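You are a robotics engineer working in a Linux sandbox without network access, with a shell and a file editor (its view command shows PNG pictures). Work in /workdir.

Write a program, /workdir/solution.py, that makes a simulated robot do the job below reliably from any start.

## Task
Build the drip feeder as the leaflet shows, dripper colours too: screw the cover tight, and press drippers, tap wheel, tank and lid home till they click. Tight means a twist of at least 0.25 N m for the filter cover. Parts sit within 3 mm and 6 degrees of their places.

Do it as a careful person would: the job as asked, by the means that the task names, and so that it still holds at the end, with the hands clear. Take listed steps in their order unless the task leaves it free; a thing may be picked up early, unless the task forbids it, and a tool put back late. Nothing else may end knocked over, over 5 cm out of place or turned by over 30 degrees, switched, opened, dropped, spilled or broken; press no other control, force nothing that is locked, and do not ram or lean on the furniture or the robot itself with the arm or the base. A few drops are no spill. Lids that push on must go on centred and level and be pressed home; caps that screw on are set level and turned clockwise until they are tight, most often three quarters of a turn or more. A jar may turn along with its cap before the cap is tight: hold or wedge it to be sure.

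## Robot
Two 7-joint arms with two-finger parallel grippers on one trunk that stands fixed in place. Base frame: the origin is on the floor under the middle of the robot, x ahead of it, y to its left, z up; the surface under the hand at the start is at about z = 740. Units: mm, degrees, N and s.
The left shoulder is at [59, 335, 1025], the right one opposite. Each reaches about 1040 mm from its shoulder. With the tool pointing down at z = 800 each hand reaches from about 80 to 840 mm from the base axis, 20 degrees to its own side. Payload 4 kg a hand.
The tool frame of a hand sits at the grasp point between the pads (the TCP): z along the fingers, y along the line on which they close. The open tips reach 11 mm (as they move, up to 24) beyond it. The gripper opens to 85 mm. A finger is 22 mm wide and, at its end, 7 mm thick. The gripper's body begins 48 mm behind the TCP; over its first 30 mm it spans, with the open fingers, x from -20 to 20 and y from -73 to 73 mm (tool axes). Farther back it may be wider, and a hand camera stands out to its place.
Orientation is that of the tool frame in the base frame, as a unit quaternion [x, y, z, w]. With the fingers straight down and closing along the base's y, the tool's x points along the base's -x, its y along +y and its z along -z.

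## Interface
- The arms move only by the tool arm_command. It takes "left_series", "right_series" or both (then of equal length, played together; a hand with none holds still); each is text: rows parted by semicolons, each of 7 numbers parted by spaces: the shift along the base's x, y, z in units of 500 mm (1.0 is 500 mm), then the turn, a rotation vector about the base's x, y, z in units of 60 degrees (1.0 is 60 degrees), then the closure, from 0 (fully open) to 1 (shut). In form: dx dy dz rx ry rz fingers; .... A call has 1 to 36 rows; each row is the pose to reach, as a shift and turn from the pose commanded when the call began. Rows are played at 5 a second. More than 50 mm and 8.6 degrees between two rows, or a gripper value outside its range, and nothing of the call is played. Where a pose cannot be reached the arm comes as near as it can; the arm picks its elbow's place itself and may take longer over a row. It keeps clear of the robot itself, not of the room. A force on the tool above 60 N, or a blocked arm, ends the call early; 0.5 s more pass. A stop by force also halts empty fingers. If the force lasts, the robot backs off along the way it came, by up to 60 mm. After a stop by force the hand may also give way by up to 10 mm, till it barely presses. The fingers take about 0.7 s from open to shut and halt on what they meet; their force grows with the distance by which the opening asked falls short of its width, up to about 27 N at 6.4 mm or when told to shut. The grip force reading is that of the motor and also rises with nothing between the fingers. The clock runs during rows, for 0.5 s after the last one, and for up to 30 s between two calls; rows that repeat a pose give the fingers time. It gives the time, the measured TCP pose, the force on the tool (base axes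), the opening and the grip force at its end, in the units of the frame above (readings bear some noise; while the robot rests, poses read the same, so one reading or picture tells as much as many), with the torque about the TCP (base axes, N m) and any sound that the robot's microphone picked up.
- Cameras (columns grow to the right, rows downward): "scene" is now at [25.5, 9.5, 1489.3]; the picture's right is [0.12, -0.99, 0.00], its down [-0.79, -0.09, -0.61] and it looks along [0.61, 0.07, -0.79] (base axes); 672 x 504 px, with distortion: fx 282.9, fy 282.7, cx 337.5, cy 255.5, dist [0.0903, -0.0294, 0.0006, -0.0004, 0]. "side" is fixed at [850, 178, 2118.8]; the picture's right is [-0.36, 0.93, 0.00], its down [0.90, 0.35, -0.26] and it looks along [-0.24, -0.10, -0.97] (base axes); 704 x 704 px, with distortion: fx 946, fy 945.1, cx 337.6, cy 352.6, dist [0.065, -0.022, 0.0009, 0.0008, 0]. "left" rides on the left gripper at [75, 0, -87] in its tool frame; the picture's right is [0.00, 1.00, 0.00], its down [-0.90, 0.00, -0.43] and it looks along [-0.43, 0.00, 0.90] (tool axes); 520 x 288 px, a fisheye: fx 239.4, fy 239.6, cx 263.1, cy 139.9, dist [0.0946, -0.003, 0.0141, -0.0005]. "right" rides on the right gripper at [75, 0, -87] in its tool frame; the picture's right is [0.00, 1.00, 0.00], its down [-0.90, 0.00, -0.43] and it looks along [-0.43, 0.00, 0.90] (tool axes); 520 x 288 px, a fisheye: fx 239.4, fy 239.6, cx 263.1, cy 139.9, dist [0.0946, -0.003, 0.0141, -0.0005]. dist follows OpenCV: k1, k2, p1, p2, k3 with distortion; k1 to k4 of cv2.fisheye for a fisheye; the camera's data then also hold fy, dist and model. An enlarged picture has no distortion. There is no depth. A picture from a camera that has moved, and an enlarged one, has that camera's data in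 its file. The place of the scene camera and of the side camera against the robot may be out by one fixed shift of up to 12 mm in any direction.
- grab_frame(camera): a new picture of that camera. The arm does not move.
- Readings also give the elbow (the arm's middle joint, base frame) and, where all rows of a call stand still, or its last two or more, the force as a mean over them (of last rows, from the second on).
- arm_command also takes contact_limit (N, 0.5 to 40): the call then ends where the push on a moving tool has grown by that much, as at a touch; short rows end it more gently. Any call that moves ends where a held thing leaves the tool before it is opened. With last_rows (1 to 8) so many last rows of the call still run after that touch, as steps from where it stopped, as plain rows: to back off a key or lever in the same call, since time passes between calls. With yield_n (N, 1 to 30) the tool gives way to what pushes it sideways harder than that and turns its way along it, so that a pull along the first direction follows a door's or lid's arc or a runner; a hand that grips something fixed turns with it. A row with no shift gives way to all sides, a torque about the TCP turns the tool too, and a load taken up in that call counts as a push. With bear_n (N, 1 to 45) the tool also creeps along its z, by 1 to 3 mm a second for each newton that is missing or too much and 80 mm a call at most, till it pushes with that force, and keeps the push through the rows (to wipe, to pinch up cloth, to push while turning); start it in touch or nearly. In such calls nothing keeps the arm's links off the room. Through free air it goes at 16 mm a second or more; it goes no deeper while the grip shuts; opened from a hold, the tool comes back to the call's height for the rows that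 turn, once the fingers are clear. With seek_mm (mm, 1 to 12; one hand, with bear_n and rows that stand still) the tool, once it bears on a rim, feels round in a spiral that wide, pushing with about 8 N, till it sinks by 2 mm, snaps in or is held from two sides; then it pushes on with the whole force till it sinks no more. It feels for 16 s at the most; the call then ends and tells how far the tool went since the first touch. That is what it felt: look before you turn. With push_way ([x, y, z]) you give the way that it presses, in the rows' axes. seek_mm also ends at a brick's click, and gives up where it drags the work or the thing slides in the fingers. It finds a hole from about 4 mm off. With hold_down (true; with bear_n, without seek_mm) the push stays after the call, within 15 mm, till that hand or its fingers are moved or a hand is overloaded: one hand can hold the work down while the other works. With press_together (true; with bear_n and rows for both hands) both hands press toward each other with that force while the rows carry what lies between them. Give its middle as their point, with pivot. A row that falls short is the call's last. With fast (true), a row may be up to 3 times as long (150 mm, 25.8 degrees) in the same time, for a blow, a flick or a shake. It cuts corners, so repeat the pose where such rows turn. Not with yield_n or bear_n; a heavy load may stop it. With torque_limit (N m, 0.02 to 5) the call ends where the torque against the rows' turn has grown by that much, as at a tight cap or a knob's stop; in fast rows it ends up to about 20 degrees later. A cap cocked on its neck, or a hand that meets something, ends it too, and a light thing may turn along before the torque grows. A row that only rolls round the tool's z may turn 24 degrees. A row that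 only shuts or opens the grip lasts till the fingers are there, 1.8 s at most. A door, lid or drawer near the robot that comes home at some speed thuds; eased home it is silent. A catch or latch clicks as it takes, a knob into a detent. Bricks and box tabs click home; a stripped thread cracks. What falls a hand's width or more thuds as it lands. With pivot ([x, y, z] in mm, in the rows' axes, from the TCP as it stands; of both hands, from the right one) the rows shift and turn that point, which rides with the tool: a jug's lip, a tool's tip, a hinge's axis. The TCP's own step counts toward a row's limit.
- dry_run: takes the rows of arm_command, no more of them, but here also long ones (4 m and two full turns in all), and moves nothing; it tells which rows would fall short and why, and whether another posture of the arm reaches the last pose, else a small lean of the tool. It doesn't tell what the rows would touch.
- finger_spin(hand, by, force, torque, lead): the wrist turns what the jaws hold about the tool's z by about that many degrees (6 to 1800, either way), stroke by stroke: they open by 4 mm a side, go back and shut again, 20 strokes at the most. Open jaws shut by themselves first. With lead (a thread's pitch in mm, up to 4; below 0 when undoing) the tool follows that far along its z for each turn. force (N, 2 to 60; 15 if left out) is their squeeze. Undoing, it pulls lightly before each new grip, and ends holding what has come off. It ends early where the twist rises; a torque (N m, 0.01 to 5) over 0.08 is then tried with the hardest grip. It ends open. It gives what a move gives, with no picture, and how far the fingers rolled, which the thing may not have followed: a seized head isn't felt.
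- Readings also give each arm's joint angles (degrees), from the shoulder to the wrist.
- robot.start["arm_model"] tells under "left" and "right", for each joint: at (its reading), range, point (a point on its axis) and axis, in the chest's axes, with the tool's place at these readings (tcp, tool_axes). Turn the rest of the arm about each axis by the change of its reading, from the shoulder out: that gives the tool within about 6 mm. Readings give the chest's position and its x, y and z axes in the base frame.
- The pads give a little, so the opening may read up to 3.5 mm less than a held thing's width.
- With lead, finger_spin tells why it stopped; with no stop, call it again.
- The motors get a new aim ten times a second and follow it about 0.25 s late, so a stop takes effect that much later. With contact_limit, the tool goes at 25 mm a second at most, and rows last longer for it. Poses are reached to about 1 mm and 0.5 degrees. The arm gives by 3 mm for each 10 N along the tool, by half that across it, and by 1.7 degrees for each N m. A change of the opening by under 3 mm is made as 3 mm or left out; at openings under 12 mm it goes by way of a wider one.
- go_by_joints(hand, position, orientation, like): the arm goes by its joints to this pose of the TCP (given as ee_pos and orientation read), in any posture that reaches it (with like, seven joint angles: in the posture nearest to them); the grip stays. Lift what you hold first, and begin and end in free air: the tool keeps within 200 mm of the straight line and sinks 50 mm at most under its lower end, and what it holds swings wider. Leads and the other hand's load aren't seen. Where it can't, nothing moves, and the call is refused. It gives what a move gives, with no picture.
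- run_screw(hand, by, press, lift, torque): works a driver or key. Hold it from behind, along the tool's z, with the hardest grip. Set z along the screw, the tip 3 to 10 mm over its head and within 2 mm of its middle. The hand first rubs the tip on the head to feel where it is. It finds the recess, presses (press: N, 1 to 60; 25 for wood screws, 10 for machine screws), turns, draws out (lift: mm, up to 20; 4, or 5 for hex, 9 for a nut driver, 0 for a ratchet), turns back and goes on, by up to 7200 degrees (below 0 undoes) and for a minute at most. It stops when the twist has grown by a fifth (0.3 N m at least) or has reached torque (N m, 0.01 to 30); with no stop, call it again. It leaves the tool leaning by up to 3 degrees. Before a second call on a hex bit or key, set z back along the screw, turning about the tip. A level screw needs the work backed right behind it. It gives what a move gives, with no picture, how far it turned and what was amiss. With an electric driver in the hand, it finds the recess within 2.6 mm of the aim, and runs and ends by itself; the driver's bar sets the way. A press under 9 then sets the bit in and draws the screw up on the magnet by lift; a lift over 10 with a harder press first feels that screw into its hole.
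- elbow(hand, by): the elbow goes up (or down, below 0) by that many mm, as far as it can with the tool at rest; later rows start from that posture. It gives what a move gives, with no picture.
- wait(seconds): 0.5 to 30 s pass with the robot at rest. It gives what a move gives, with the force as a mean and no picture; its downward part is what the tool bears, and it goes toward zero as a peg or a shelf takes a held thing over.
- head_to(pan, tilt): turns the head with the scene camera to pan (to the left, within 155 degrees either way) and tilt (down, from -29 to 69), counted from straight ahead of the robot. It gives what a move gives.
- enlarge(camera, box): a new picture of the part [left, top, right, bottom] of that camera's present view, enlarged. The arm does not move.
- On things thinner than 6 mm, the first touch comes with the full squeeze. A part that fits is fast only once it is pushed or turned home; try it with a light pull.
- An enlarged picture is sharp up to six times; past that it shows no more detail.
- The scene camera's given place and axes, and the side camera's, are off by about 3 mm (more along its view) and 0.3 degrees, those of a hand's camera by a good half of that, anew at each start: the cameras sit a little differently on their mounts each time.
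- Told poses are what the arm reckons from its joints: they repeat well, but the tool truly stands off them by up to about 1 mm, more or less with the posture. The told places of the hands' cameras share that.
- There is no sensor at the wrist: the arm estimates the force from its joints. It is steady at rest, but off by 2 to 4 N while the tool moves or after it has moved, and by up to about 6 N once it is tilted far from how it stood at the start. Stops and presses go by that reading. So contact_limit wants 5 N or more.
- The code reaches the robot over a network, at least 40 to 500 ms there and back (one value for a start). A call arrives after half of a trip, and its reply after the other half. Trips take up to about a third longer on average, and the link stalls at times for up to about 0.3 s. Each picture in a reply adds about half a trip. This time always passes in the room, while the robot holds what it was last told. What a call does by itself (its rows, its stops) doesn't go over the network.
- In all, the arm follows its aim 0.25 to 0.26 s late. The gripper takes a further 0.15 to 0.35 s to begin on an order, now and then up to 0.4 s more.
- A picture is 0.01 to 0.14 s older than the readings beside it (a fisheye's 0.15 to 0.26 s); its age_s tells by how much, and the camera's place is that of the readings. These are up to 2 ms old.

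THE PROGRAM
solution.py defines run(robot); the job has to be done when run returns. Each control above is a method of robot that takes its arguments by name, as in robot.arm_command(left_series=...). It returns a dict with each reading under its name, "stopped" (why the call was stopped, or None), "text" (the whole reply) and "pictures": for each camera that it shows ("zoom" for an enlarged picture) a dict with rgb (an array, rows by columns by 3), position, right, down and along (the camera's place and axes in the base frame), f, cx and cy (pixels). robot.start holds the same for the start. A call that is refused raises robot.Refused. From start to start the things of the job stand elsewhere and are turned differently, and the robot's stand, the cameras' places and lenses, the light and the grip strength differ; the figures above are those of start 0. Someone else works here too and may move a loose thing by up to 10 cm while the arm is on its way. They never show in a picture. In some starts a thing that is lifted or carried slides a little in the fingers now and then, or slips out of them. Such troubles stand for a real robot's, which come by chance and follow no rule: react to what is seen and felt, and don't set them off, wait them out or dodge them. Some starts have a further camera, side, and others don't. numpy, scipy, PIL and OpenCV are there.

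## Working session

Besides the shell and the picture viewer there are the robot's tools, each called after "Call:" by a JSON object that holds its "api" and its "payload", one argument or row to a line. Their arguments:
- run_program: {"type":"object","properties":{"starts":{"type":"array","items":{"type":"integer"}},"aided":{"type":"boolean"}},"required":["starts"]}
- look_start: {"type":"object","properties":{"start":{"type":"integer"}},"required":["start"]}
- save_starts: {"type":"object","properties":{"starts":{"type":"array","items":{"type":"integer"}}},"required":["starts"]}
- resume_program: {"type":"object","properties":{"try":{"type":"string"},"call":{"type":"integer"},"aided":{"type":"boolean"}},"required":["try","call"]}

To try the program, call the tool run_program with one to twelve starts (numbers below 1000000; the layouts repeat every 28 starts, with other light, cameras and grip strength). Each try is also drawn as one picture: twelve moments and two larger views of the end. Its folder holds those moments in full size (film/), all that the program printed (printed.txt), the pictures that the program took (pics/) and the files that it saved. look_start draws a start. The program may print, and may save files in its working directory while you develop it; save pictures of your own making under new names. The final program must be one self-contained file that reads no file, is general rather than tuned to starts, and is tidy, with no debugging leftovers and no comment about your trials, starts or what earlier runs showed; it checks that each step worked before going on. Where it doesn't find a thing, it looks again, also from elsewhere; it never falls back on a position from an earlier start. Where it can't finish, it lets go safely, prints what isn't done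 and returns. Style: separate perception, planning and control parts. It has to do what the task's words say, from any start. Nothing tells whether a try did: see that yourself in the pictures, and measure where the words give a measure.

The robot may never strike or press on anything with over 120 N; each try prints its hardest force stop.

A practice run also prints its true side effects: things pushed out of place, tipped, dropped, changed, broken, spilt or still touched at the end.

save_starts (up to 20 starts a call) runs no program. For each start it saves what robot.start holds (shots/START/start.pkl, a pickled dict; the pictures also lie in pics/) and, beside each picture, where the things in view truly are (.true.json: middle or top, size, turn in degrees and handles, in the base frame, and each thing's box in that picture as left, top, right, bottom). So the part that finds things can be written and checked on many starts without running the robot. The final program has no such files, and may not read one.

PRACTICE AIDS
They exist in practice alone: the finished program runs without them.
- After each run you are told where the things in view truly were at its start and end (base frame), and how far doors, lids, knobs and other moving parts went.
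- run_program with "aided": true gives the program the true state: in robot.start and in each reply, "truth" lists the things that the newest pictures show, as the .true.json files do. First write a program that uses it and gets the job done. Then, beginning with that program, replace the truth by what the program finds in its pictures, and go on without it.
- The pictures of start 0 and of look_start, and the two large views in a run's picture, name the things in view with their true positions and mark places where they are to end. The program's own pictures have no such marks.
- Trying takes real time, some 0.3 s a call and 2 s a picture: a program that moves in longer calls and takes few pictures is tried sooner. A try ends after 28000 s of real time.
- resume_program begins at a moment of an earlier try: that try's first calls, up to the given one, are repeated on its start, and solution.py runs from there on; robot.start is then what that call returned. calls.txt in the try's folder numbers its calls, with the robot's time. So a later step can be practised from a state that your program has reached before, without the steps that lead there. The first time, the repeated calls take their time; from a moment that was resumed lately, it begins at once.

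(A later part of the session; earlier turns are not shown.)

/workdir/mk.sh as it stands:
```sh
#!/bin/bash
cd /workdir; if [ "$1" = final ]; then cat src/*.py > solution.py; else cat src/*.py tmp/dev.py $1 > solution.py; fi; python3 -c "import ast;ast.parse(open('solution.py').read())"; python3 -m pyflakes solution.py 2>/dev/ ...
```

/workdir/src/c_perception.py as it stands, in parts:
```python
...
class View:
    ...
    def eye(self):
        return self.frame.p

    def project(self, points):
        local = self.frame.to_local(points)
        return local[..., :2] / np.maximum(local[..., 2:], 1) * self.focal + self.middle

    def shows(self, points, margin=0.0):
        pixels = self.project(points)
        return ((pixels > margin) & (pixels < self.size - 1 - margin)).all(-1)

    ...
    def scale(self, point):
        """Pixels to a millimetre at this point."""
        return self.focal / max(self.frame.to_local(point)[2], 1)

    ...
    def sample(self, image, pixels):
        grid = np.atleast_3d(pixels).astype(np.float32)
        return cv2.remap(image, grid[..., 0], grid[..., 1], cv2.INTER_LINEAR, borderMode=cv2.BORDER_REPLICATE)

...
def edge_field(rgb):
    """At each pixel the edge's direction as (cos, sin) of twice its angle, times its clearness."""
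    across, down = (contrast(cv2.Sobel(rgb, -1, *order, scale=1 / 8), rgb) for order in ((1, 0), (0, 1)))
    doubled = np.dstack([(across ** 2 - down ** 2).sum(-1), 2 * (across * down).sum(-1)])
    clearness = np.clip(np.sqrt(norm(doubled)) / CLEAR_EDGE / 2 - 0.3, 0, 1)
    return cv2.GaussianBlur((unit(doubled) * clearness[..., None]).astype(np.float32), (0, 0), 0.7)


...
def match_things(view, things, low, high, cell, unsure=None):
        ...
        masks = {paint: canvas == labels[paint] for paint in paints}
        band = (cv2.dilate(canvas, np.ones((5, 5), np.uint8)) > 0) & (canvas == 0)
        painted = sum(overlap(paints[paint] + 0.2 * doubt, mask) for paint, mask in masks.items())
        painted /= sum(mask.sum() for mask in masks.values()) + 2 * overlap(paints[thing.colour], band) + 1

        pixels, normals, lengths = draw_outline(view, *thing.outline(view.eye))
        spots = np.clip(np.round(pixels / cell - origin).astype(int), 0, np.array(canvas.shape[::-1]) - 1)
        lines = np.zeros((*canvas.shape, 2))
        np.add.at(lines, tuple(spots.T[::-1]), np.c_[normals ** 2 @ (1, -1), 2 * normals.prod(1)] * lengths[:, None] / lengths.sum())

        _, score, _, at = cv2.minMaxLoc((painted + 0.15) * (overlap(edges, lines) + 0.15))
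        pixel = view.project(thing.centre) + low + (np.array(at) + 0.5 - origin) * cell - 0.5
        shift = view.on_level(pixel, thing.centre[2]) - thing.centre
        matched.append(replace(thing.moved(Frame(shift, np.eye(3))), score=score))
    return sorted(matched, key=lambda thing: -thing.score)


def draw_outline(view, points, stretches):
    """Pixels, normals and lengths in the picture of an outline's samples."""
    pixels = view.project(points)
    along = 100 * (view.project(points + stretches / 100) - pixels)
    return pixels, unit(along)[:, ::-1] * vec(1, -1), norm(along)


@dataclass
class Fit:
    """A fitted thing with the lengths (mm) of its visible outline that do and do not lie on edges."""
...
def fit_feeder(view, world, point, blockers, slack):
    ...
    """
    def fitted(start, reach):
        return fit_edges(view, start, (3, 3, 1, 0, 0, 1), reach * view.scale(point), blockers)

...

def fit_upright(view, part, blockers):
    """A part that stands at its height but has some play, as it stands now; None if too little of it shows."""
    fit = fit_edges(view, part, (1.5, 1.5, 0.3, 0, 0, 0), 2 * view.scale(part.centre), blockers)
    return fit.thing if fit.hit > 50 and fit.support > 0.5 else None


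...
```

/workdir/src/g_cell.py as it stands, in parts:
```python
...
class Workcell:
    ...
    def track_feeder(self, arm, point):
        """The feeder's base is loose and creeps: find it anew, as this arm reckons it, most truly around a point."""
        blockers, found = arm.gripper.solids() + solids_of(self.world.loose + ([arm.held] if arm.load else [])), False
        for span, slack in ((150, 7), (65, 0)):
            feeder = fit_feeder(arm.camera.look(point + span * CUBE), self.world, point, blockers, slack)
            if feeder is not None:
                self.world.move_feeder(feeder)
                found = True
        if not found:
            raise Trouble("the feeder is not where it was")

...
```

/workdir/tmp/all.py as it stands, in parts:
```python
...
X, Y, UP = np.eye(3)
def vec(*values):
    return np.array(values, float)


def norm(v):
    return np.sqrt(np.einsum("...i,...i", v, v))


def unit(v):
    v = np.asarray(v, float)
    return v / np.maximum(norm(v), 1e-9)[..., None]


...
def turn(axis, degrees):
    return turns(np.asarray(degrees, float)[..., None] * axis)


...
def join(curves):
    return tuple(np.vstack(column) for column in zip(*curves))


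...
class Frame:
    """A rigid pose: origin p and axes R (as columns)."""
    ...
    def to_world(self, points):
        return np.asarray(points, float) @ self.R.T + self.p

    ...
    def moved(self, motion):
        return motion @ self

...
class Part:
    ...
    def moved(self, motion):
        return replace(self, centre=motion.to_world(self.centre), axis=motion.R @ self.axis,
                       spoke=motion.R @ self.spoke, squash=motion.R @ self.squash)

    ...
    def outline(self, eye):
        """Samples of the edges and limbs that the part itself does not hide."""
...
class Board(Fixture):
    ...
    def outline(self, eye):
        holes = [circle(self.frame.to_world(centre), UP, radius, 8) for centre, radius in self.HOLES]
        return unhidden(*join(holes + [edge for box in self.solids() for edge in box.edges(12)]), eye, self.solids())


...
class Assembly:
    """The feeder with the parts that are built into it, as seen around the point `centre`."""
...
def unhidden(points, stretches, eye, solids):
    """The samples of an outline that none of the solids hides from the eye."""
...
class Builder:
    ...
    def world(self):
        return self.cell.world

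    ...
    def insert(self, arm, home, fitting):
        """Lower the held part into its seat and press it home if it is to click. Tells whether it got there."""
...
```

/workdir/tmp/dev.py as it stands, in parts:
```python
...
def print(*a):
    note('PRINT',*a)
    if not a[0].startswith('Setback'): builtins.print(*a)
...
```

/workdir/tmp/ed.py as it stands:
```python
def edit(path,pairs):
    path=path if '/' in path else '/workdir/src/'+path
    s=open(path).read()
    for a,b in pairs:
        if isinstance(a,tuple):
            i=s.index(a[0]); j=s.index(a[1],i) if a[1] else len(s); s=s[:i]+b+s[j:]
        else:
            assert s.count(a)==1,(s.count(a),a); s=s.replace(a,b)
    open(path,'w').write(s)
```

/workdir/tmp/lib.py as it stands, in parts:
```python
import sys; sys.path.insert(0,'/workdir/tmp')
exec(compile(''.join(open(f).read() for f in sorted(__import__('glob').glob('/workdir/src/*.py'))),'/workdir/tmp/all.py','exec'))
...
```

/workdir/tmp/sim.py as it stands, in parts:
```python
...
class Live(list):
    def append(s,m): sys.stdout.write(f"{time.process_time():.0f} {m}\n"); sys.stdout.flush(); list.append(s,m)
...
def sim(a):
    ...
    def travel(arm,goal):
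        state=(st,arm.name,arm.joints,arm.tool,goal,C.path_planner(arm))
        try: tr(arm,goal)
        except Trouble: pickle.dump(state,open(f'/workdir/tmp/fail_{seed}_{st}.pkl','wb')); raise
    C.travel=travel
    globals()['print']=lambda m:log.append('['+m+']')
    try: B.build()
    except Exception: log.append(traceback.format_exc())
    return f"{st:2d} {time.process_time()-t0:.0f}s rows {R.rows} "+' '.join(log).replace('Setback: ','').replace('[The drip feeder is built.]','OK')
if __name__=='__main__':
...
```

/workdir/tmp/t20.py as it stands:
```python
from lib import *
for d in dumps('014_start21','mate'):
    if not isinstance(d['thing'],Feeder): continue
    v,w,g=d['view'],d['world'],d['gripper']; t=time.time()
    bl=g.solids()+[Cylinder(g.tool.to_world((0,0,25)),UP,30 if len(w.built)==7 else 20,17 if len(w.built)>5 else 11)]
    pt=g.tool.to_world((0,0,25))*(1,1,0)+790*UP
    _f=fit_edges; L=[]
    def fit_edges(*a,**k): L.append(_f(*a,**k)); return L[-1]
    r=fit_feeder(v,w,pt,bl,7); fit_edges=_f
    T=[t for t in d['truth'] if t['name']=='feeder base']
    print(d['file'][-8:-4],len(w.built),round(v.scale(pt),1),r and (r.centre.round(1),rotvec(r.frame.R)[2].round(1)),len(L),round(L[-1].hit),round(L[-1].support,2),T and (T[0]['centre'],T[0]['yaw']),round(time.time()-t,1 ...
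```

```bash
cd /workdir; export OMP_NUM_THREADS=1 OPENBLAS_NUM_THREADS=1; sed -i 's/^from lib import \*/from lib import *\nimport lib/; s/    def fit_edges(\*a,\*\*k): L.append(_f(\*a,\*\*k)); return L\[-1\]/    lib.fit_edges=lambda *a,**k: (L.append(_f(*a,**k)),L[-1])[1]/; s/; fit_edges=_f//' tmp/t20.py; python3 tmp/t20.py | sed 's/np.float64//; s/array//'
```

```text
d003 0 3.8 (([607.5,   9.6, 749.6]), (-0.0)) 1 370 0.68 ([607.0, 10.0, 780.0], -90.0) 0.1
d005 0 3.8 (([607.7,   9.3, 749.8]), (0.1)) 1 396 0.73 ([607.0, 10.0, 780.0], -90.0) 0.0
d008 1 4.1 (([606.7,   9.7, 750. ]), (0.4)) 1 321 0.58 ([607.0, 10.0, 780.0], -90.0) 0.0
d010 1 4.1 (([607.4,   9.4, 749.5]), (0.7)) 1 359 0.62 ([607.0, 10.0, 780.0], -90.0) 0.0
d013 2 3.7 (([607.6,  11.3, 749.3]), (-0.1)) 1 362 0.61 ([607.0, 10.0, 780.0], -90.0) 0.1
d015 2 3.7 (([607.7,  11.3, 749.1]), (0.3)) 1 354 0.59 ([607.0, 10.0, 780.0], -90.0) 0.1
d020 3 3.6 (([607.2,  10.1, 748.6]), (0.4)) 1 278 0.65 ([607.0, 10.0, 780.0], -90.0) 0.1
d022 3 3.6 (([606.9,   9.6, 748.7]), (0.5)) 1 251 0.63 ([607.0, 10.0, 780.0], -90.0) 0.1
d027 4 3.6 (([607.1,  11.3, 750.4]), (0.4)) 10 327 0.55 ([607.0, 10.0, 780.0], -90.0) 0.8
d028 4 2.1 (([607. ,  11.9, 750.2]), (0.3)) 1 1012 0.75 ([607.0, 10.0, 780.0], -90.0) 0.1
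d030 4 3.6 (([607.5,  11.5, 750.4]), (0.3)) 1 359 0.56 ([607.0, 10.0, 780.0], -90.0) 0.1
d031 4 2.3 (([607.5,  12.3, 750.2]), (0.4)) 1 939 0.75 ([607.0, 10.0, 780.0], -90.0) 0.1
d033 4 3.7 (([607.5,  11.3, 750.3]), (0.4)) 10 352 0.57 ([607.0, 10.0, 780.0], -90.0) 0.8
d034 4 2.2 (([607.2,  11.8, 750.4]), (0.4)) 1 944 0.75 ([607.0, 10.0, 780.0], -90.0) 0.1
d041 5 3.9 (([602. ,  11.2, 749.7]), (-0.3)) 10 338 0.64 ([602.0, 9.0, 780.0], -91.0) 1.0
d042 5 2.1 (([602.1,  11.1, 750.5]), (-0.4)) 10 1346 0.75 ([602.0, 9.0, 780.0], -91.0) 1.1
d047 5 3.7 (([603.1,  10.7, 750.6]), (-0.4)) 1 435 0.65 ([602.0, 9.0, 780.0], -91.0) 0.1
d048 5 2.1 (([603.1,  11.1, 751.1]), (-0.4)) 1 1027 0.77 ([602.0, 9.0, 780.0], -91.0) 0.1
d050 5 3.7 (([603.2,  10.9, 750.8]), (-0.3)) 1 448 0.65 ([602.0, 9.0, 780.0], -91.0) 0.1
d051 5 2.3 (([603.1,  11. , 751. ]), (-0.5)) 1 1022 0.75 ([602.0, 9.0, 780.0], -91.0) 0.1
d054 6 4.5 (([601.2,   9.8, 748.7]), (-0.5)) 10 304 0.81 ([602.0, 9.0, 780.0], -91.0) 1.2
d056 6 4.3 (([606.1,  10. , 749.3]), (0.2)) 1 222 0.56 ([602.0, 9.0, 780.0], -91.0) 0.1
d059 7 3.9 None 10 215 0.39 ([603.0, 9.0, 780.0], -91.0) 1.3
d060 7 1.8 None 10 541 0.39 ([603.0, 9.0, 780.0], -91.0) 1.4
d065 7 3.9 None 10 134 0.36 ([603.0, 9.0, 780.0], -91.0) 1.3
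d066 7 1.8 None 10 460 0.45 ([603.0, 9.0, 780.0], -91.0) 1.3
d068 7 3.9 None 10 143 0.41 ([603.0, 9.0, 780.0], -91.0) 1.3
d069 7 1.9 (([602.4,   8.5, 750.1]), (-0.6)) 10 597 0.68 ([603.0, 9.0, 780.0], -91.0) 1.4
d074 7 3.8 None 10 268 0.43 ([603.0, 9.0, 780.0], -91.0) 1.3
d075 7 1.7 (([602.6,   9.9, 750.2]), (-0.8)) 10 706 0.64 ([603.0, 9.0, 780.0], -91.0) 1.3
d077 7 3.8 (([602.3,   3.9, 749.3]), (-0.7)) 10 214 0.45 ([603.0, 9.0, 780.0], -91.0) 1.4
d078 7 1.7 (([603.5,   9.7, 749.8]), (-0.9)) 1 603 0.62 ([603.0, 9.0, 780.0], -91.0) 0.1
d079 7 4.3 (([602.8,  11.3, 749.1]), (-0.7)) 1 298 0.7 ([603.0, 9.0, 780.0], -91.0) 0.1
d084 8 3.0 (([602.3,  10.4, 749. ]), (-0.7)) 10 553 0.58 ([603.0, 9.0, 780.0], -91.0) 1.4
d087 8 2.9 (([602.3,  10.2, 750.1]), (-0.8)) 10 537 0.64 ([603.0, 9.0, 780.0], -91.0) 1.4
d090 8 2.9 (([602.2,  10.2, 749.6]), (-0.9)) 10 563 0.68 ([603.0, 9.0, 780.0], -91.0) 1.4
d091 8 4.3 (([602.2,  14.7, 749.3]), (-0.6)) 10 236 0.57 ([603.0, 9.0, 780.0], -91.0) 1.4
d105 8 4.4 (([601.2,   8.6, 748.5]), (-0.6)) 10 345 0.77 ([603.0, 9.0, 780.0], -91.0) 1.5
```

```bash
cd /workdir; export OMP_NUM_THREADS=1 OPENBLAS_NUM_THREADS=1; cat > tmp/e1.py <<'E'
import sys; sys.path.insert(0,'/workdir/tmp')
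from ed import edit
edit('c_perception.py',[
(("    def fitted(start, reach):","def fit_upright("),'''    assembly = slide_outline(view, Assembly(world.feeder, world.built, point), blockers, slack)
    fit = fit_edges(view, assembly, (3, 3, 1, 0, 0, 1), 1.8 * view.scale(point), blockers)
    return fit.thing.feeder if fit.hit > 120 and fit.support > 0.45 else None


'''),
("@dataclass\nclass Fit:",'''def doubled(normals):
    """Directions as (cos, sin) of twice their angle, so that opposite ones are alike."""
    return np.c_[normals ** 2 @ (1, -1), 2 * normals.prod(1)]


def slide_outline(view, thing, blockers, slack):
    """Shift a thing level, by up to `slack`, and turn it a little, to where its outline lies most on edges."""
    points, stretches = unhidden(*thing.outline(view.eye), view.eye, blockers)
    points, stretches = points[view.shows(points)], stretches[view.shows(points)]
    if not len(points):
        return thing
    lines = doubled(draw_outline(view, points, stretches)[1])
    edges = cv2.GaussianBlur(edge_field(view.smooth), (0, 0), 0.5 * view.scale(thing.centre))
    steps = np.arange(-slack, slack + 0.1)
    motions = [Frame(vec(x, y, 0), np.eye(3)) @ Frame(thing.centre - spin @ thing.centre, spin)
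               for spin in turn(UP, np.linspace(-0.15, 0.15, 5) * slack) for x in steps for y in steps]
    pixels = view.project(np.array([motion.to_world(points) for motion in motions]))
    return thing.moved(motions[(view.sample(edges, pixels) * lines).sum((1, 2)).argmax()])


@dataclass
class Fit:'''),
("np.c_[normals ** 2 @ (1, -1), 2 * normals.prod(1)] * lengths[:, None] / lengths.sum())","doubled(normals) * lengths[:, None] / lengths.sum())"),
("    doubled = np.dstack([","    twice = np.dstack(["),
("np.sqrt(norm(doubled))","np.sqrt(norm(twice))"),("(unit(doubled) *","(unit(twice) *"),
])
edit('g_cell.py',[("((150, 7), (65, 0))","((150, 12), (65, 2))")])
E
python3 tmp/e1.py; sed -i 's/bl,7)/bl,12)/' tmp/t20.py; python3 tmp/t20.py | sed 's/np.float64//; s/array//' | tail -n 26
```

```text
d033 4 3.7 (([607.5,  11.3, 750.2]), (0.4)) 1 348 0.56 ([607.0, 10.0, 780.0], -90.0) 0.3
d034 4 2.2 (([607.2,  11.9, 750.4]), (0.4)) 1 947 0.74 ([607.0, 10.0, 780.0], -90.0) 0.4
d041 5 3.9 (([602.1,  11.2, 749.6]), (-0.3)) 1 342 0.65 ([602.0, 9.0, 780.0], -91.0) 0.3
d042 5 2.1 (([602.1,  11.2, 750.4]), (-0.4)) 1 1347 0.74 ([602.0, 9.0, 780.0], -91.0) 0.4
d047 5 3.7 (([603.1,  10.8, 750.6]), (-0.5)) 1 422 0.64 ([602.0, 9.0, 780.0], -91.0) 0.3
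d048 5 2.1 (([603.1,  11.1, 751.1]), (-0.5)) 1 1037 0.77 ([602.0, 9.0, 780.0], -91.0) 0.3
d050 5 3.7 (([603.4,  11.1, 750.6]), (-0.7)) 1 481 0.68 ([602.0, 9.0, 780.0], -91.0) 0.3
d051 5 2.3 (([603.1,  11.1, 751. ]), (-0.6)) 1 1049 0.75 ([602.0, 9.0, 780.0], -91.0) 0.4
d054 6 4.5 (([601.1,   9.9, 748.9]), (-0.5)) 1 300 0.81 ([602.0, 9.0, 780.0], -91.0) 0.3
d056 6 4.3 (([601. ,   9.6, 748.3]), (-0.4)) 1 287 0.84 ([602.0, 9.0, 780.0], -91.0) 0.4
d059 7 3.9 (([602.2,  10.1, 749.1]), (-0.8)) 1 318 0.58 ([603.0, 9.0, 780.0], -91.0) 0.3
d060 7 1.8 (([602.1,  10.2, 749.8]), (-0.8)) 1 889 0.67 ([603.0, 9.0, 780.0], -91.0) 0.4
d065 7 3.9 (([602.4,   8.8, 749.4]), (-0.7)) 1 245 0.6 ([603.0, 9.0, 780.0], -91.0) 0.3
d066 7 1.8 (([602.5,   8.7, 750.2]), (-0.7)) 1 660 0.61 ([603.0, 9.0, 780.0], -91.0) 0.3
d068 7 3.9 (([602.2,   8.6, 749.5]), (-0.7)) 1 193 0.7 ([603.0, 9.0, 780.0], -91.0) 0.3
d069 7 1.9 (([602.3,   8.6, 750.4]), (-0.6)) 1 603 0.69 ([603.0, 9.0, 780.0], -91.0) 0.3
d074 7 3.8 (([602.6,   9.7, 750.3]), (-0.9)) 1 371 0.56 ([603.0, 9.0, 780.0], -91.0) 0.3
d075 7 1.7 (([602.5,   9.9, 750.1]), (-0.8)) 1 692 0.63 ([603.0, 9.0, 780.0], -91.0) 0.4
d077 7 3.8 (([602.4,   9.9, 750.1]), (-0.7)) 1 303 0.58 ([603.0, 9.0, 780.0], -91.0) 0.3
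d078 7 1.7 (([603.4,   9.8, 749.8]), (-0.9)) 1 625 0.64 ([603.0, 9.0, 780.0], -91.0) 0.4
d079 7 4.3 (([602.8,  11.3, 749.1]), (-0.7)) 1 299 0.71 ([603.0, 9.0, 780.0], -91.0) 0.3
d084 8 3.0 (([602.3,  10.1, 749.7]), (-0.8)) 1 551 0.59 ([603.0, 9.0, 780.0], -91.0) 0.4
d087 8 2.9 (([602.3,  10.2, 749.9]), (-0.8)) 1 549 0.65 ([603.0, 9.0, 780.0], -91.0) 0.4
d090 8 2.9 (([602.2,  10.2, 749.7]), (-0.8)) 1 559 0.68 ([603.0, 9.0, 780.0], -91.0) 0.4
d091 8 4.3 (([602.2,  10.4, 749.5]), (-0.6)) 1 346 0.9 ([603.0, 9.0, 780.0], -91.0) 0.3
d105 8 4.4 (([601.1,   8.6, 748.7]), (-0.6)) 1 339 0.76 ([603.0, 9.0, 780.0], -91.0) 0.3
```

```bash
cd /workdir; ./mk.sh; export OMP_NUM_THREADS=1 OPENBLAS_NUM_THREADS=1; (nohup python3 tmp/sim.py 0 $(seq 9 27) > tmp/sim0.txt 2>&1 &); cat > tmp/sum.sh <<'E'
#!/bin/bash
# sum.sh run-number : one-line-per-event digest
for d in /workdir/runs/$1_start*; do echo "--- $(basename $d) $(tail -1 $d/log.txt)"; python3 - $d/log.txt <<'P'
import sys,re
out=[]
for l in open(sys.argv[1]):
    m=re.match(r'== (\w+) (\w+) (fit|SHIFT) (\w)\w+ c([\d.]+)',l)
    if m: out.append(f"| {m[1][0]+m[2][:4]}{'~'*(m[3]!='fit')}{m[4].upper()}{float(m[5]):.0f}")
    elif 'seek_mm' in l: out.append('SEEK'+('!' if 'snap' in l else ''))
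    elif 'bear_n' in l and 'snap' in l: out.append('p'+re.search(r'bear_n=(\d+)',l)[1])
    elif 'snap' in l: out.append('p0')
    elif 'heard' in l: out.append('HEARD '+l.split('heard:')[1].strip()[:30])
    elif l.startswith(' inserted False'): out.append('FAILINS')
    elif l.startswith('PRINT') and 'is built' not in l: out.append('['+l[6:].strip().replace('Setback: ','').replace('the commanded pose is now the measured one','')[:110]+']')
    elif 'Traceback' in l or 'REFUSED' in l: out.append(l.strip()[:100])
    elif 'survey' in l and (m:=re.search(r'survey (\d+)/(\d+)',l)) and m[1]!=m[2]: out.append(f'S{m[1]}/{m[2]}')
    elif ' mate None' in l: out.append('m-')
print(' '.join(out)[:1500])
P
done
E
chmod +x tmp/sum.sh
```

```text
(no output)
```

Call:
{"api": "run_program", "payload": {
  "starts": [21,24,14,5],
  "aided": true
}}

```text
start 21: the program ran to its end; ended at 903 s after 427 calls; force stops 0; side effects: none; picture: runs/016_start21/film.png
truly, at the start (base frame, mm): filter screen middle [472.0, 320.0, 754.0], turned 88.0 degrees; orange seal middle [776.0, -71.0, 753.0], turned 27.0 degrees; filter cover middle [581.0, 387.0, 764.0], turned 109.0 degrees; feed tank middle [604.0, 283.0, 777.0], turned 90.0 degrees; tank lid middle [756.0, 230.0, 763.0], turned 90.0 degrees; tap wheel middle [670.0, -308.0, 757.0], turned 179.0 degrees; red dripper middle [613.0, -326.0, 760.0], turned -66.0 degrees; green dripper middle [587.0, -215.0, 760.0], turned -30.0 degrees; blue dripper middle [562.0, -143.0, 760.0], turned 70.0 degrees; red dripper middle [594.0, -384.0, 750.0], turned 146.0 degrees; blue dripper middle [569.0, -346.0, 750.0], turned -58.0 degrees; green dripper middle [490.0, -73.0, 750.0], turned 69.0 degrees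; straining cloth middle [620.0, -501.0, 760.0], its own corners [[586.0, -445.0, 741.0], [571.0, -545.0, 741.0], [642.0, -580.0, 741.0], [678.0, -405.0, 741.0]], 29% lying open; feeder base middle [607.0, 10.0, 780.0], turned -90.0 degrees; plywood board middle [640.0, 10.0, 755.0], turned -90.0 degrees
truly, at the end (base frame, mm): filter screen middle [643.0, 56.0, 792.0], turned 5.0 degrees; orange seal middle [643.0, 55.0, 819.0], turned -4.0 degrees; filter cover middle [642.0, 56.0, 820.0], turned 83.0 degrees; feed tank middle [642.0, 56.0, 890.0], turned -97.0 degrees; tank lid middle [642.0, 56.0, 954.0], turned 49.0 degrees; tap wheel middle [642.0, -49.0, 797.0], turned 177.0 degrees; red dripper middle [568.0, -9.0, 794.0], turned 27.0 degrees; green dripper middle [568.0, -89.0, 794.0], turned 15.0 degrees; blue dripper middle [568.0, -49.0, 794.0], turned -174.0 degrees; red dripper middle [568.0, 111.0, 794.0], turned 160.0 degrees; blue dripper middle [568.0, 31.0, 794.0], turned 146.0 degrees; green dripper middle [568.0, 71.0, 794.0], turned 75.0 degrees; straining cloth middle [620.0, -501.0, 760.0], its own corners [[586.0, -445.0, 741.0], [571.0, -545.0, 741.0], [642.0, -580.0, 741.0], [678.0, -405.0, 741.0]], 29% lying open
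The drip feeder is built.

start 24: the program ran to its end; ended at 1131 s after 535 calls; force stops 0; side effects: none; picture: runs/016_start24/film.png
truly, at the start (base frame, mm): filter screen middle [641.0, 245.0, 776.0], turned -129.0 degrees; orange seal middle [798.0, 66.0, 756.0], turned -165.0 degrees; filter cover middle [566.0, 270.0, 774.0], turned 31.0 degrees; feed tank middle [752.0, 458.0, 767.0], turned -93.0 degrees; tank lid middle [798.0, -26.0, 763.0], turned 148.0 degrees; tap wheel middle [816.0, -277.0, 757.0], turned 128.0 degrees; red dripper middle [696.0, -331.0, 760.0], turned -22.0 degrees; green dripper middle [540.0, -142.0, 750.0], turned 65.0 degrees; blue dripper middle [626.0, -207.0, 760.0], turned 0.0 degrees; red dripper middle [670.0, -409.0, 750.0], turned -140.0 degrees; blue dripper middle [634.0, -325.0, 760.0], turned 20.0 degrees; green dripper middle [615.0, -416.0, 750.0], turned -117.0 degrees; feeder base middle [657.0, -40.0, 780.0], turned -90.0 degrees; plywood board middle [690.0, -40.0, 755.0], turned -90.0 degrees
truly, at the end (base frame, mm): filter screen middle [693.0, 6.0, 792.0], turned -130.0 degrees; orange seal middle [692.0, 6.0, 819.0], turned 46.0 degrees; filter cover middle [692.0, 5.0, 820.0], turned 59.0 degrees; feed tank middle [692.0, 5.0, 890.0], turned -174.0 degrees; tank lid middle [692.0, 5.0, 954.0], turned 168.0 degrees; tap wheel middle [692.0, -100.0, 797.0], turned 166.0 degrees; red dripper middle [618.0, -60.0, 794.0], turned 75.0 degrees; green dripper middle [618.0, -140.0, 794.0], turned -176.0 degrees; blue dripper middle [618.0, -20.0, 794.0], turned -134.0 degrees; red dripper middle [618.0, 60.0, 794.0], turned 149.0 degrees; blue dripper middle [618.0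, -100.0, 794.0], turned -112.0 degrees; green dripper middle [618.0, 20.0, 794.0], turned 19.0 degrees; straining cloth middle [670.0, -551.0, 760.0], its own corners [[636.0, -495.0, 741.0], [621.0, -595.0, 741.0], [692.0, -630.0, 741.0], [728.0, -455.0, 741.0]], 29% lying open
The drip feeder is built.

start 14: the program ran to its end; ended at 1257 s after 513 calls; force stops 0; side effects: none; picture: runs/016_start14/film.png
truly, at the start (base frame, mm): filter screen middle [613.0, 227.0, 776.0], turned 149.0 degrees; orange seal middle [781.0, 41.0, 749.0], turned 97.0 degrees; filter cover middle [503.0, 343.0, 770.0], turned 86.0 degrees; feed tank middle [852.0, 270.0, 767.0], turned 171.0 degrees; tank lid middle [741.0, 142.0, 763.0], turned -145.0 degrees; tap wheel middle [687.0, -293.0, 757.0], turned -85.0 degrees; red dripper middle [470.0, -34.0, 750.0], turned 157.0 degrees; green dripper middle [463.0, -81.0, 750.0], turned 174.0 degrees; blue dripper middle [581.0, -172.0, 760.0], turned -19.0 degrees; red dripper middle [546.0, -351.0, 750.0], turned 156.0 degrees; blue dripper middle [604.0, -341.0, 751.0], turned -74.0 degrees; green dripper middle [584.0, -251.0, 760.0], turned -31.0 degrees; feeder base middle [607.0, 10.0, 780.0], turned -90.0 degrees; plywood board middle [640.0, 10.0, 755.0], turned -90.0 degrees
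truly, at the end (base frame, mm): filter screen middle [640.0, 53.0, 792.0], turned 29.0 degrees; orange seal middle [640.0, 53.0, 819.0], turned -175.0 degrees; filter cover middle [639.0, 54.0, 820.0], turned 67.0 degrees; feed tank middle [639.0, 54.0, 890.0], turned -19.0 degrees; tank lid middle [639.0, 54.0, 954.0], turned 175.0 degrees; tap wheel middle [638.0, -51.0, 797.0], turned -77.0 degrees; red dripper middle [565.0, 109.0, 794.0], turned 24.0 degrees; green dripper middle [565.0, 69.0, 794.0], turned -135.0 degrees; blue dripper middle [564.0, -51.0, 794.0], turned -136.0 degrees; red dripper middle [564.0, -11.0, 794.0], turned 136.0 degrees; blue dripper middle [564.0, 29.0, 794.0], turned -169.0 degrees; green dripper middle [563.0, -91.0, 794.0], turned -77.0 degrees; straining cloth middle [620.0, -501.0, 760.0], its own corners [[586.0, -445.0, 741.0], [571.0, -545.0, 741.0], [642.0, -580.0, 741.0], [678.0, -405.0, 741.0]], 29% lying open
The drip feeder is built.

start 5: the program ran to its end; ended at 1265 s after 398 calls; force stops 0; side effects: none; picture: runs/016_start5/film.png
truly, at the start (base frame, mm): filter screen middle [484.0, 232.0, 754.0], turned -89.0 degrees; orange seal middle [661.0, 106.0, 756.0], turned -77.0 degrees; filter cover middle [590.0, 190.0, 774.0], turned -90.0 degrees; feed tank middle [827.0, 193.0, 767.0], turned 95.0 degrees; tank lid middle [725.0, 85.0, 763.0], turned -90.0 degrees; tap wheel middle [686.0, -397.0, 757.0], turned -123.0 degrees; red dripper middle [649.0, -356.0, 760.0], turned -1.0 degrees; green dripper middle [478.0, -138.0, 750.0], turned -33.0 degrees; blue dripper middle [490.0, -210.0, 750.0], turned -21.0 degrees; red dripper middle [586.0, -325.0, 760.0], turned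 -26.0 degrees; blue dripper middle [537.0, -481.0, 750.0], turned -145.0 degrees; green dripper middle [592.0, -410.0, 760.0], turned 78.0 degrees; feeder base middle [607.0, -90.0, 780.0], turned -90.0 degrees; plywood board middle [640.0, -90.0, 755.0], turned -90.0 degrees; straining cloth middle [620.0, -601.0, 760.0], its own corners [[586.0, -545.0, 741.0], [571.0, -645.0, 741.0], [642.0, -680.0, 741.0], [678.0, -505.0, 741.0]], 29% lying open
truly, at the end (base frame, mm): filter screen middle [484.0, 232.0, 754.0], turned -89.0 degrees; orange seal middle [661.0, 106.0, 756.0], turned -77.0 degrees; filter cover middle [590.0, 190.0, 774.0], turned -90.0 degrees; feed tank middle [827.0, 193.0, 767.0], turned 95.0 degrees; tank lid middle [725.0, 85.0, 763.0], turned -90.0 degrees; tap wheel middle [686.0, -397.0, 757.0], turned -123.0 degrees; red dripper middle [649.0, -356.0, 761.0], turned -1.0 degrees; green dripper middle [568.0, -30.0, 794.0], turned 160.0 degrees; blue dripper middle [568.0, -150.0, 794.0], turned 152.0 degrees; red dripper middle [586.0, -325.0, 761.0], turned -26.0 degrees; blue dripper middle [568.0, -70.0, 794.0], turned -129.0 degrees; green dripper middle [591.0, -411.0, 760.0], turned 65.0 degrees; straining cloth middle [620.0, -601.0, 760.0], its own corners [[586.0, -545.0, 741.0], [571.0, -645.0, 741.0], [642.0, -680.0, 741.0], [678.0, -505.0, 741.0]], 29% lying open
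Not done: red dripper, red dripper, green dripper, tap wheel, filter screen, orange seal, filter cover, feed tank, tank lid.
```

```bash
cd /workdir; tmp/sum.sh 016; cat tmp/sim0.txt
```

```text
--- 016_start14 END cpu 248.54 t 1256.9 calls 513
| rdripR5 p18 | gdripR5 [the fingers missed the green dripper.] | gdripR5 SEEK p12 | rdripR6 p18 | bdripR7 p18 | bdrip~R3 [the fingers met something on their way to the blue dripper.] | bdrip~R3 | bdripR6 p18 | gdrip~R4 | gdripR5 p18 | twheeR1 p18 | fscreL3 | osealR3 | oseal~R11 | osealR2 FAILINS [the orange seal has slid too far in the fingers.] | osealR3 | osealR2 | fcoveR1 | ftankL3 m- m- [the feeder is not where it was.] | ftankL2 SEEK p18 | tlidL2 p12
--- 016_start21 END cpu 150.53 t 903.1 calls 427
| rdripR5 p18 | bdripR6 p25 | gdripL7 p18 | bdrip~R1 | bdripR5 p18 | rdrip~R1 | rdripR5 p18 | gdrip~R4 [the right arm was stopped in row 3 (right hand): the held thing left the tool; .] | gdrip~R4 [the fingers met something on their way to the green dripper.] | gdrip~L5 | gdripR5 p18 | twheeR1 p12 | fscreR6 | osealR4 | fcoveL1 | ftankR2 p25 | tlidL2 SEEK!
--- 016_start24 END cpu 239.97 t 1130.8 calls 535
| bdripL3 | bdripL5 p18 | gdripR6 p12 | gdripL6 p18 | rdripR6 p12 | bdrip~R2 [the right arm was stopped in row 15 (right hand): the held thing left the tool; .] | bdripR5 p18 | rdripR6 p12 | twheeR2 p12 | fscreL3 | osealL3 FAILINS FAILINS FAILINS [the orange seal does not go home.] | osealR2 | fcoveL1 m- m- | ftankL3 m- m- [the feeder is not where it was.] | ftankR2 [the feed tank is not where it was.] S1/2 | ftankR2 | ftankR3 | ftankR2 m- m- [the feeder is not where it was.] | ftankL2 m- m- p25 | tlidR2 m- p12
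--- 016_start5 END cpu 2093.28 t 1264.6 calls 398
| gdripR5 p18 | bdripR6 p18 | bdripL6 p18 | gdrip~R7 | gdrip~R9 | rdrip~R11 [the fingers met something on their way to the red dripper.] | gdrip~R7 [the fingers met something on their way to the green dripper.] | gdrip~R8 | gdrip~R10 [the fingers met something on their way to the green dripper.] | gdrip~R8 | gdrip~R10 | gdripR7 | gdrip~R11 [the fingers met something on their way to the green dripper.] | gdrip~R10 [the fingers met something on their way to the green dripper.] | gdrip~R10 | rdrip~R11 [the fingers met something on their way to the red dripper.] | gdrip~R11 [the fingers met something on their way to the green dripper.] | gdrip~R10 [the fingers met something on their way to the green dripper.] | gdrip~R10 [the right arm was stopped in row 3 (right hand): the held thing left the tool; .] | gdrip~R9 | gdrip~R10 [the fingers met something on their way to the green dripper.] | gdrip~R10 | rdrip~R12 [the fingers met something on their way to the red dripper.] | gdrip~R10 [the fingers met something on their way to the green dripper.] | gdrip~R11 [the fingers met something on their way to the green dripper.] | gdrip~R11 [the fingers met something on their way to the green dripper.] | gdrip~R12 [the fingers met something on their way to the green dripper.] | gdripR14 [the fingers met something on their way to the green dripper.] [Not done: red dripper, red dripper, green dripper, tap wheel, filter screen, orange seal, filter cover, feed t]
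 9 36s rows 1199 red drR4 red drR5 blue dR5 green R5 blue dR6 green R8 tap whR1 filterL3 orangeL2 filterL1 feed tL2 tank lR2
11 57s rows 1451 red drR5 green L6 red drL6 blue d~L2 blue dL5 (via) blue d~L1 blue dR4 (via) green ~R1 green R5 tap whR1 filterR3 orangeR2 filterR1 feed tL2 (via) tank lL2
10 107s rows 1659 blue dR2 red drR6 red drL5 (via) green ~R2 green L6 blue d~R1 (via) (via) blue d~R1 (via) green ~R2 (via) green ~R2 (via) green R6 blue d~R1 blue dL6 (via) tap whR2 filterR3 orangeR3 filterR1 feed tR2 tank lR2
12 53s rows 1389 blue dR2 red drR5 red drL6 green R5 green R7 (via) blue d~L5 blue dR5 tap whR2 filterL3 orangeL3 filterL0 feed tL2 tank lL2
13 65s rows 1528 green R5 blue dR5 red drR8 red dr~R1 red drR5 blue d~R3 blue dR7 green ~R2 (via) green R6 (via) tap whR1 filterR3 orangeL2 filterL1 feed tL2 tank lL2
14 54s rows 1365 green R5 red drR4 red drR6 blue d~R3 blue dR5 blue d~R4 blue dR5 green ~R4 green R6 tap whR1 filterL3 orangeL3 filterL1 feed t~L4 feed tL2 tank lL2
15 41s rows 1287 green L5 red drL5 blue dR6 blue dR6 red dr~R1 red drR5 green ~R1 green R5 tap whR3 filterL3 orangeL2 filterL1 feed tL2 tank lL2
16 62s rows 1543 blue dR2 red drR5 (via) green L6 blue d~L2 blue dR5 red dr~R2 (via) red drL5 green ~R2 green L5 tap whR1 filterL3 orangeL4 filterL0 feed tL2 tank lL2 (via)
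17 54s rows 1410 blue dR5 green L5 blue dR5 red drR7 green ~R2 green R5 red dr~L4 red drR5 tap whR2 filterL3 orangeL2 filterL1 feed tL3 tank lL1
18 40s rows 1387 red drR2 red drR5 green R5 blue dL6 blue d~R1 blue dR5 (via) green ~R4 green L5 tap whR1 filterL3 orangeL2 filterL1 feed tL2 tank lL2 (via)
19 50s rows 1310 red drR4 green R5 red drR5 blue dR8 green ~R2 green R5 blue d~R2 blue dR5 tap whR1 filterL3 orangeL2 filterL1 feed tL3 tank lL2
20 53s rows 1453 blue dR2 green R5 green R5 blue dR7 red dr~L2 red drL5 red dr~R2 red drR5 (via) tap whR2 (via) filterL3 (via) orangeL3 filterL1 feed tL2 tank lL2 (via) (via)
21 55s rows 1531 red drR5 blue dR6 green L7 red dr~R1 (via) red drR5 blue d~R2 blue dR5 green ~L4 green R5 (via) tap whR1 filterL6 orangeR4 filterL1 feed tL2 tank lL2
22 53s rows 1444 red drL5 red drR5 blue dR6 green R5 (via) blue d~R2 blue dL6 green ~R1 green L5 tap whR1 filterR3 orangeL2 filterL1 (via) feed tL2 tank lL2 (via) (via)
23 77s rows 1551 red drL5 blue dR7 red dr~R1 red drR4 green R8 green ~L2 (via) green L4 blue d~R4 blue dL5 (via) SHORT in ['ins', 'move'] [  66   52   16  116  117   39 -173] 5 tap whR1 filterL3 orangeL2 filterL0 feed tL3 tank lL2
24 47s rows 1373 green L5 blue dR5 green R5 red drR6 red dr~R2 red drR5 blue d~R3 blue dR5 tap whR2 filterL4 orangeL3 filterL1 feed tL2 tank lR2 (via)
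25 46s rows 1438 red drL5 blue dR5 red drR6 green R7 green ~R2 green L5 blue d~R2 blue dR7 (via) tap whR1 filterL3 orangeR3 filterL0 feed tL2 tank lL2 (via)
26 52s rows 1469 red drR5 green L5 blue dR5 blue dR6 green ~R2 green L5 red dr~R4 red drR7 (via) tap whR2 filterL3 (via) orangeL2 filterL0 feed tL3 tank lL2
27 43s rows 1436 blue dR2 red drR6 green R6 green R6 blue d~L1 blue dR5 red dr~R2 red drL5 tap whR1 filterL6 orangeR2 filterL1 feed tL2 tank lL1
```

```bash
cd /workdir && wc -l src/*.py && ls runs | tail -20
```

```text
   138 src/a_geometry.py
   494 src/b_models.py
   522 src/c_perception.py
   105 src/d_kinematics.py
   153 src/e1_paths.py
   277 src/e2_grasps.py
   161 src/f_control.py
   211 src/g_cell.py
   240 src/h_task.py
  2301 total
010_start0
010_start13
010_start14
010_start16
010_start21
010_start4
010_start7
010_start8
011_start14
011_start4
012_start4
013_start4
014_start0
014_start21
014_start24
015_start21
016_start14
016_start21
016_start24
016_start5
```

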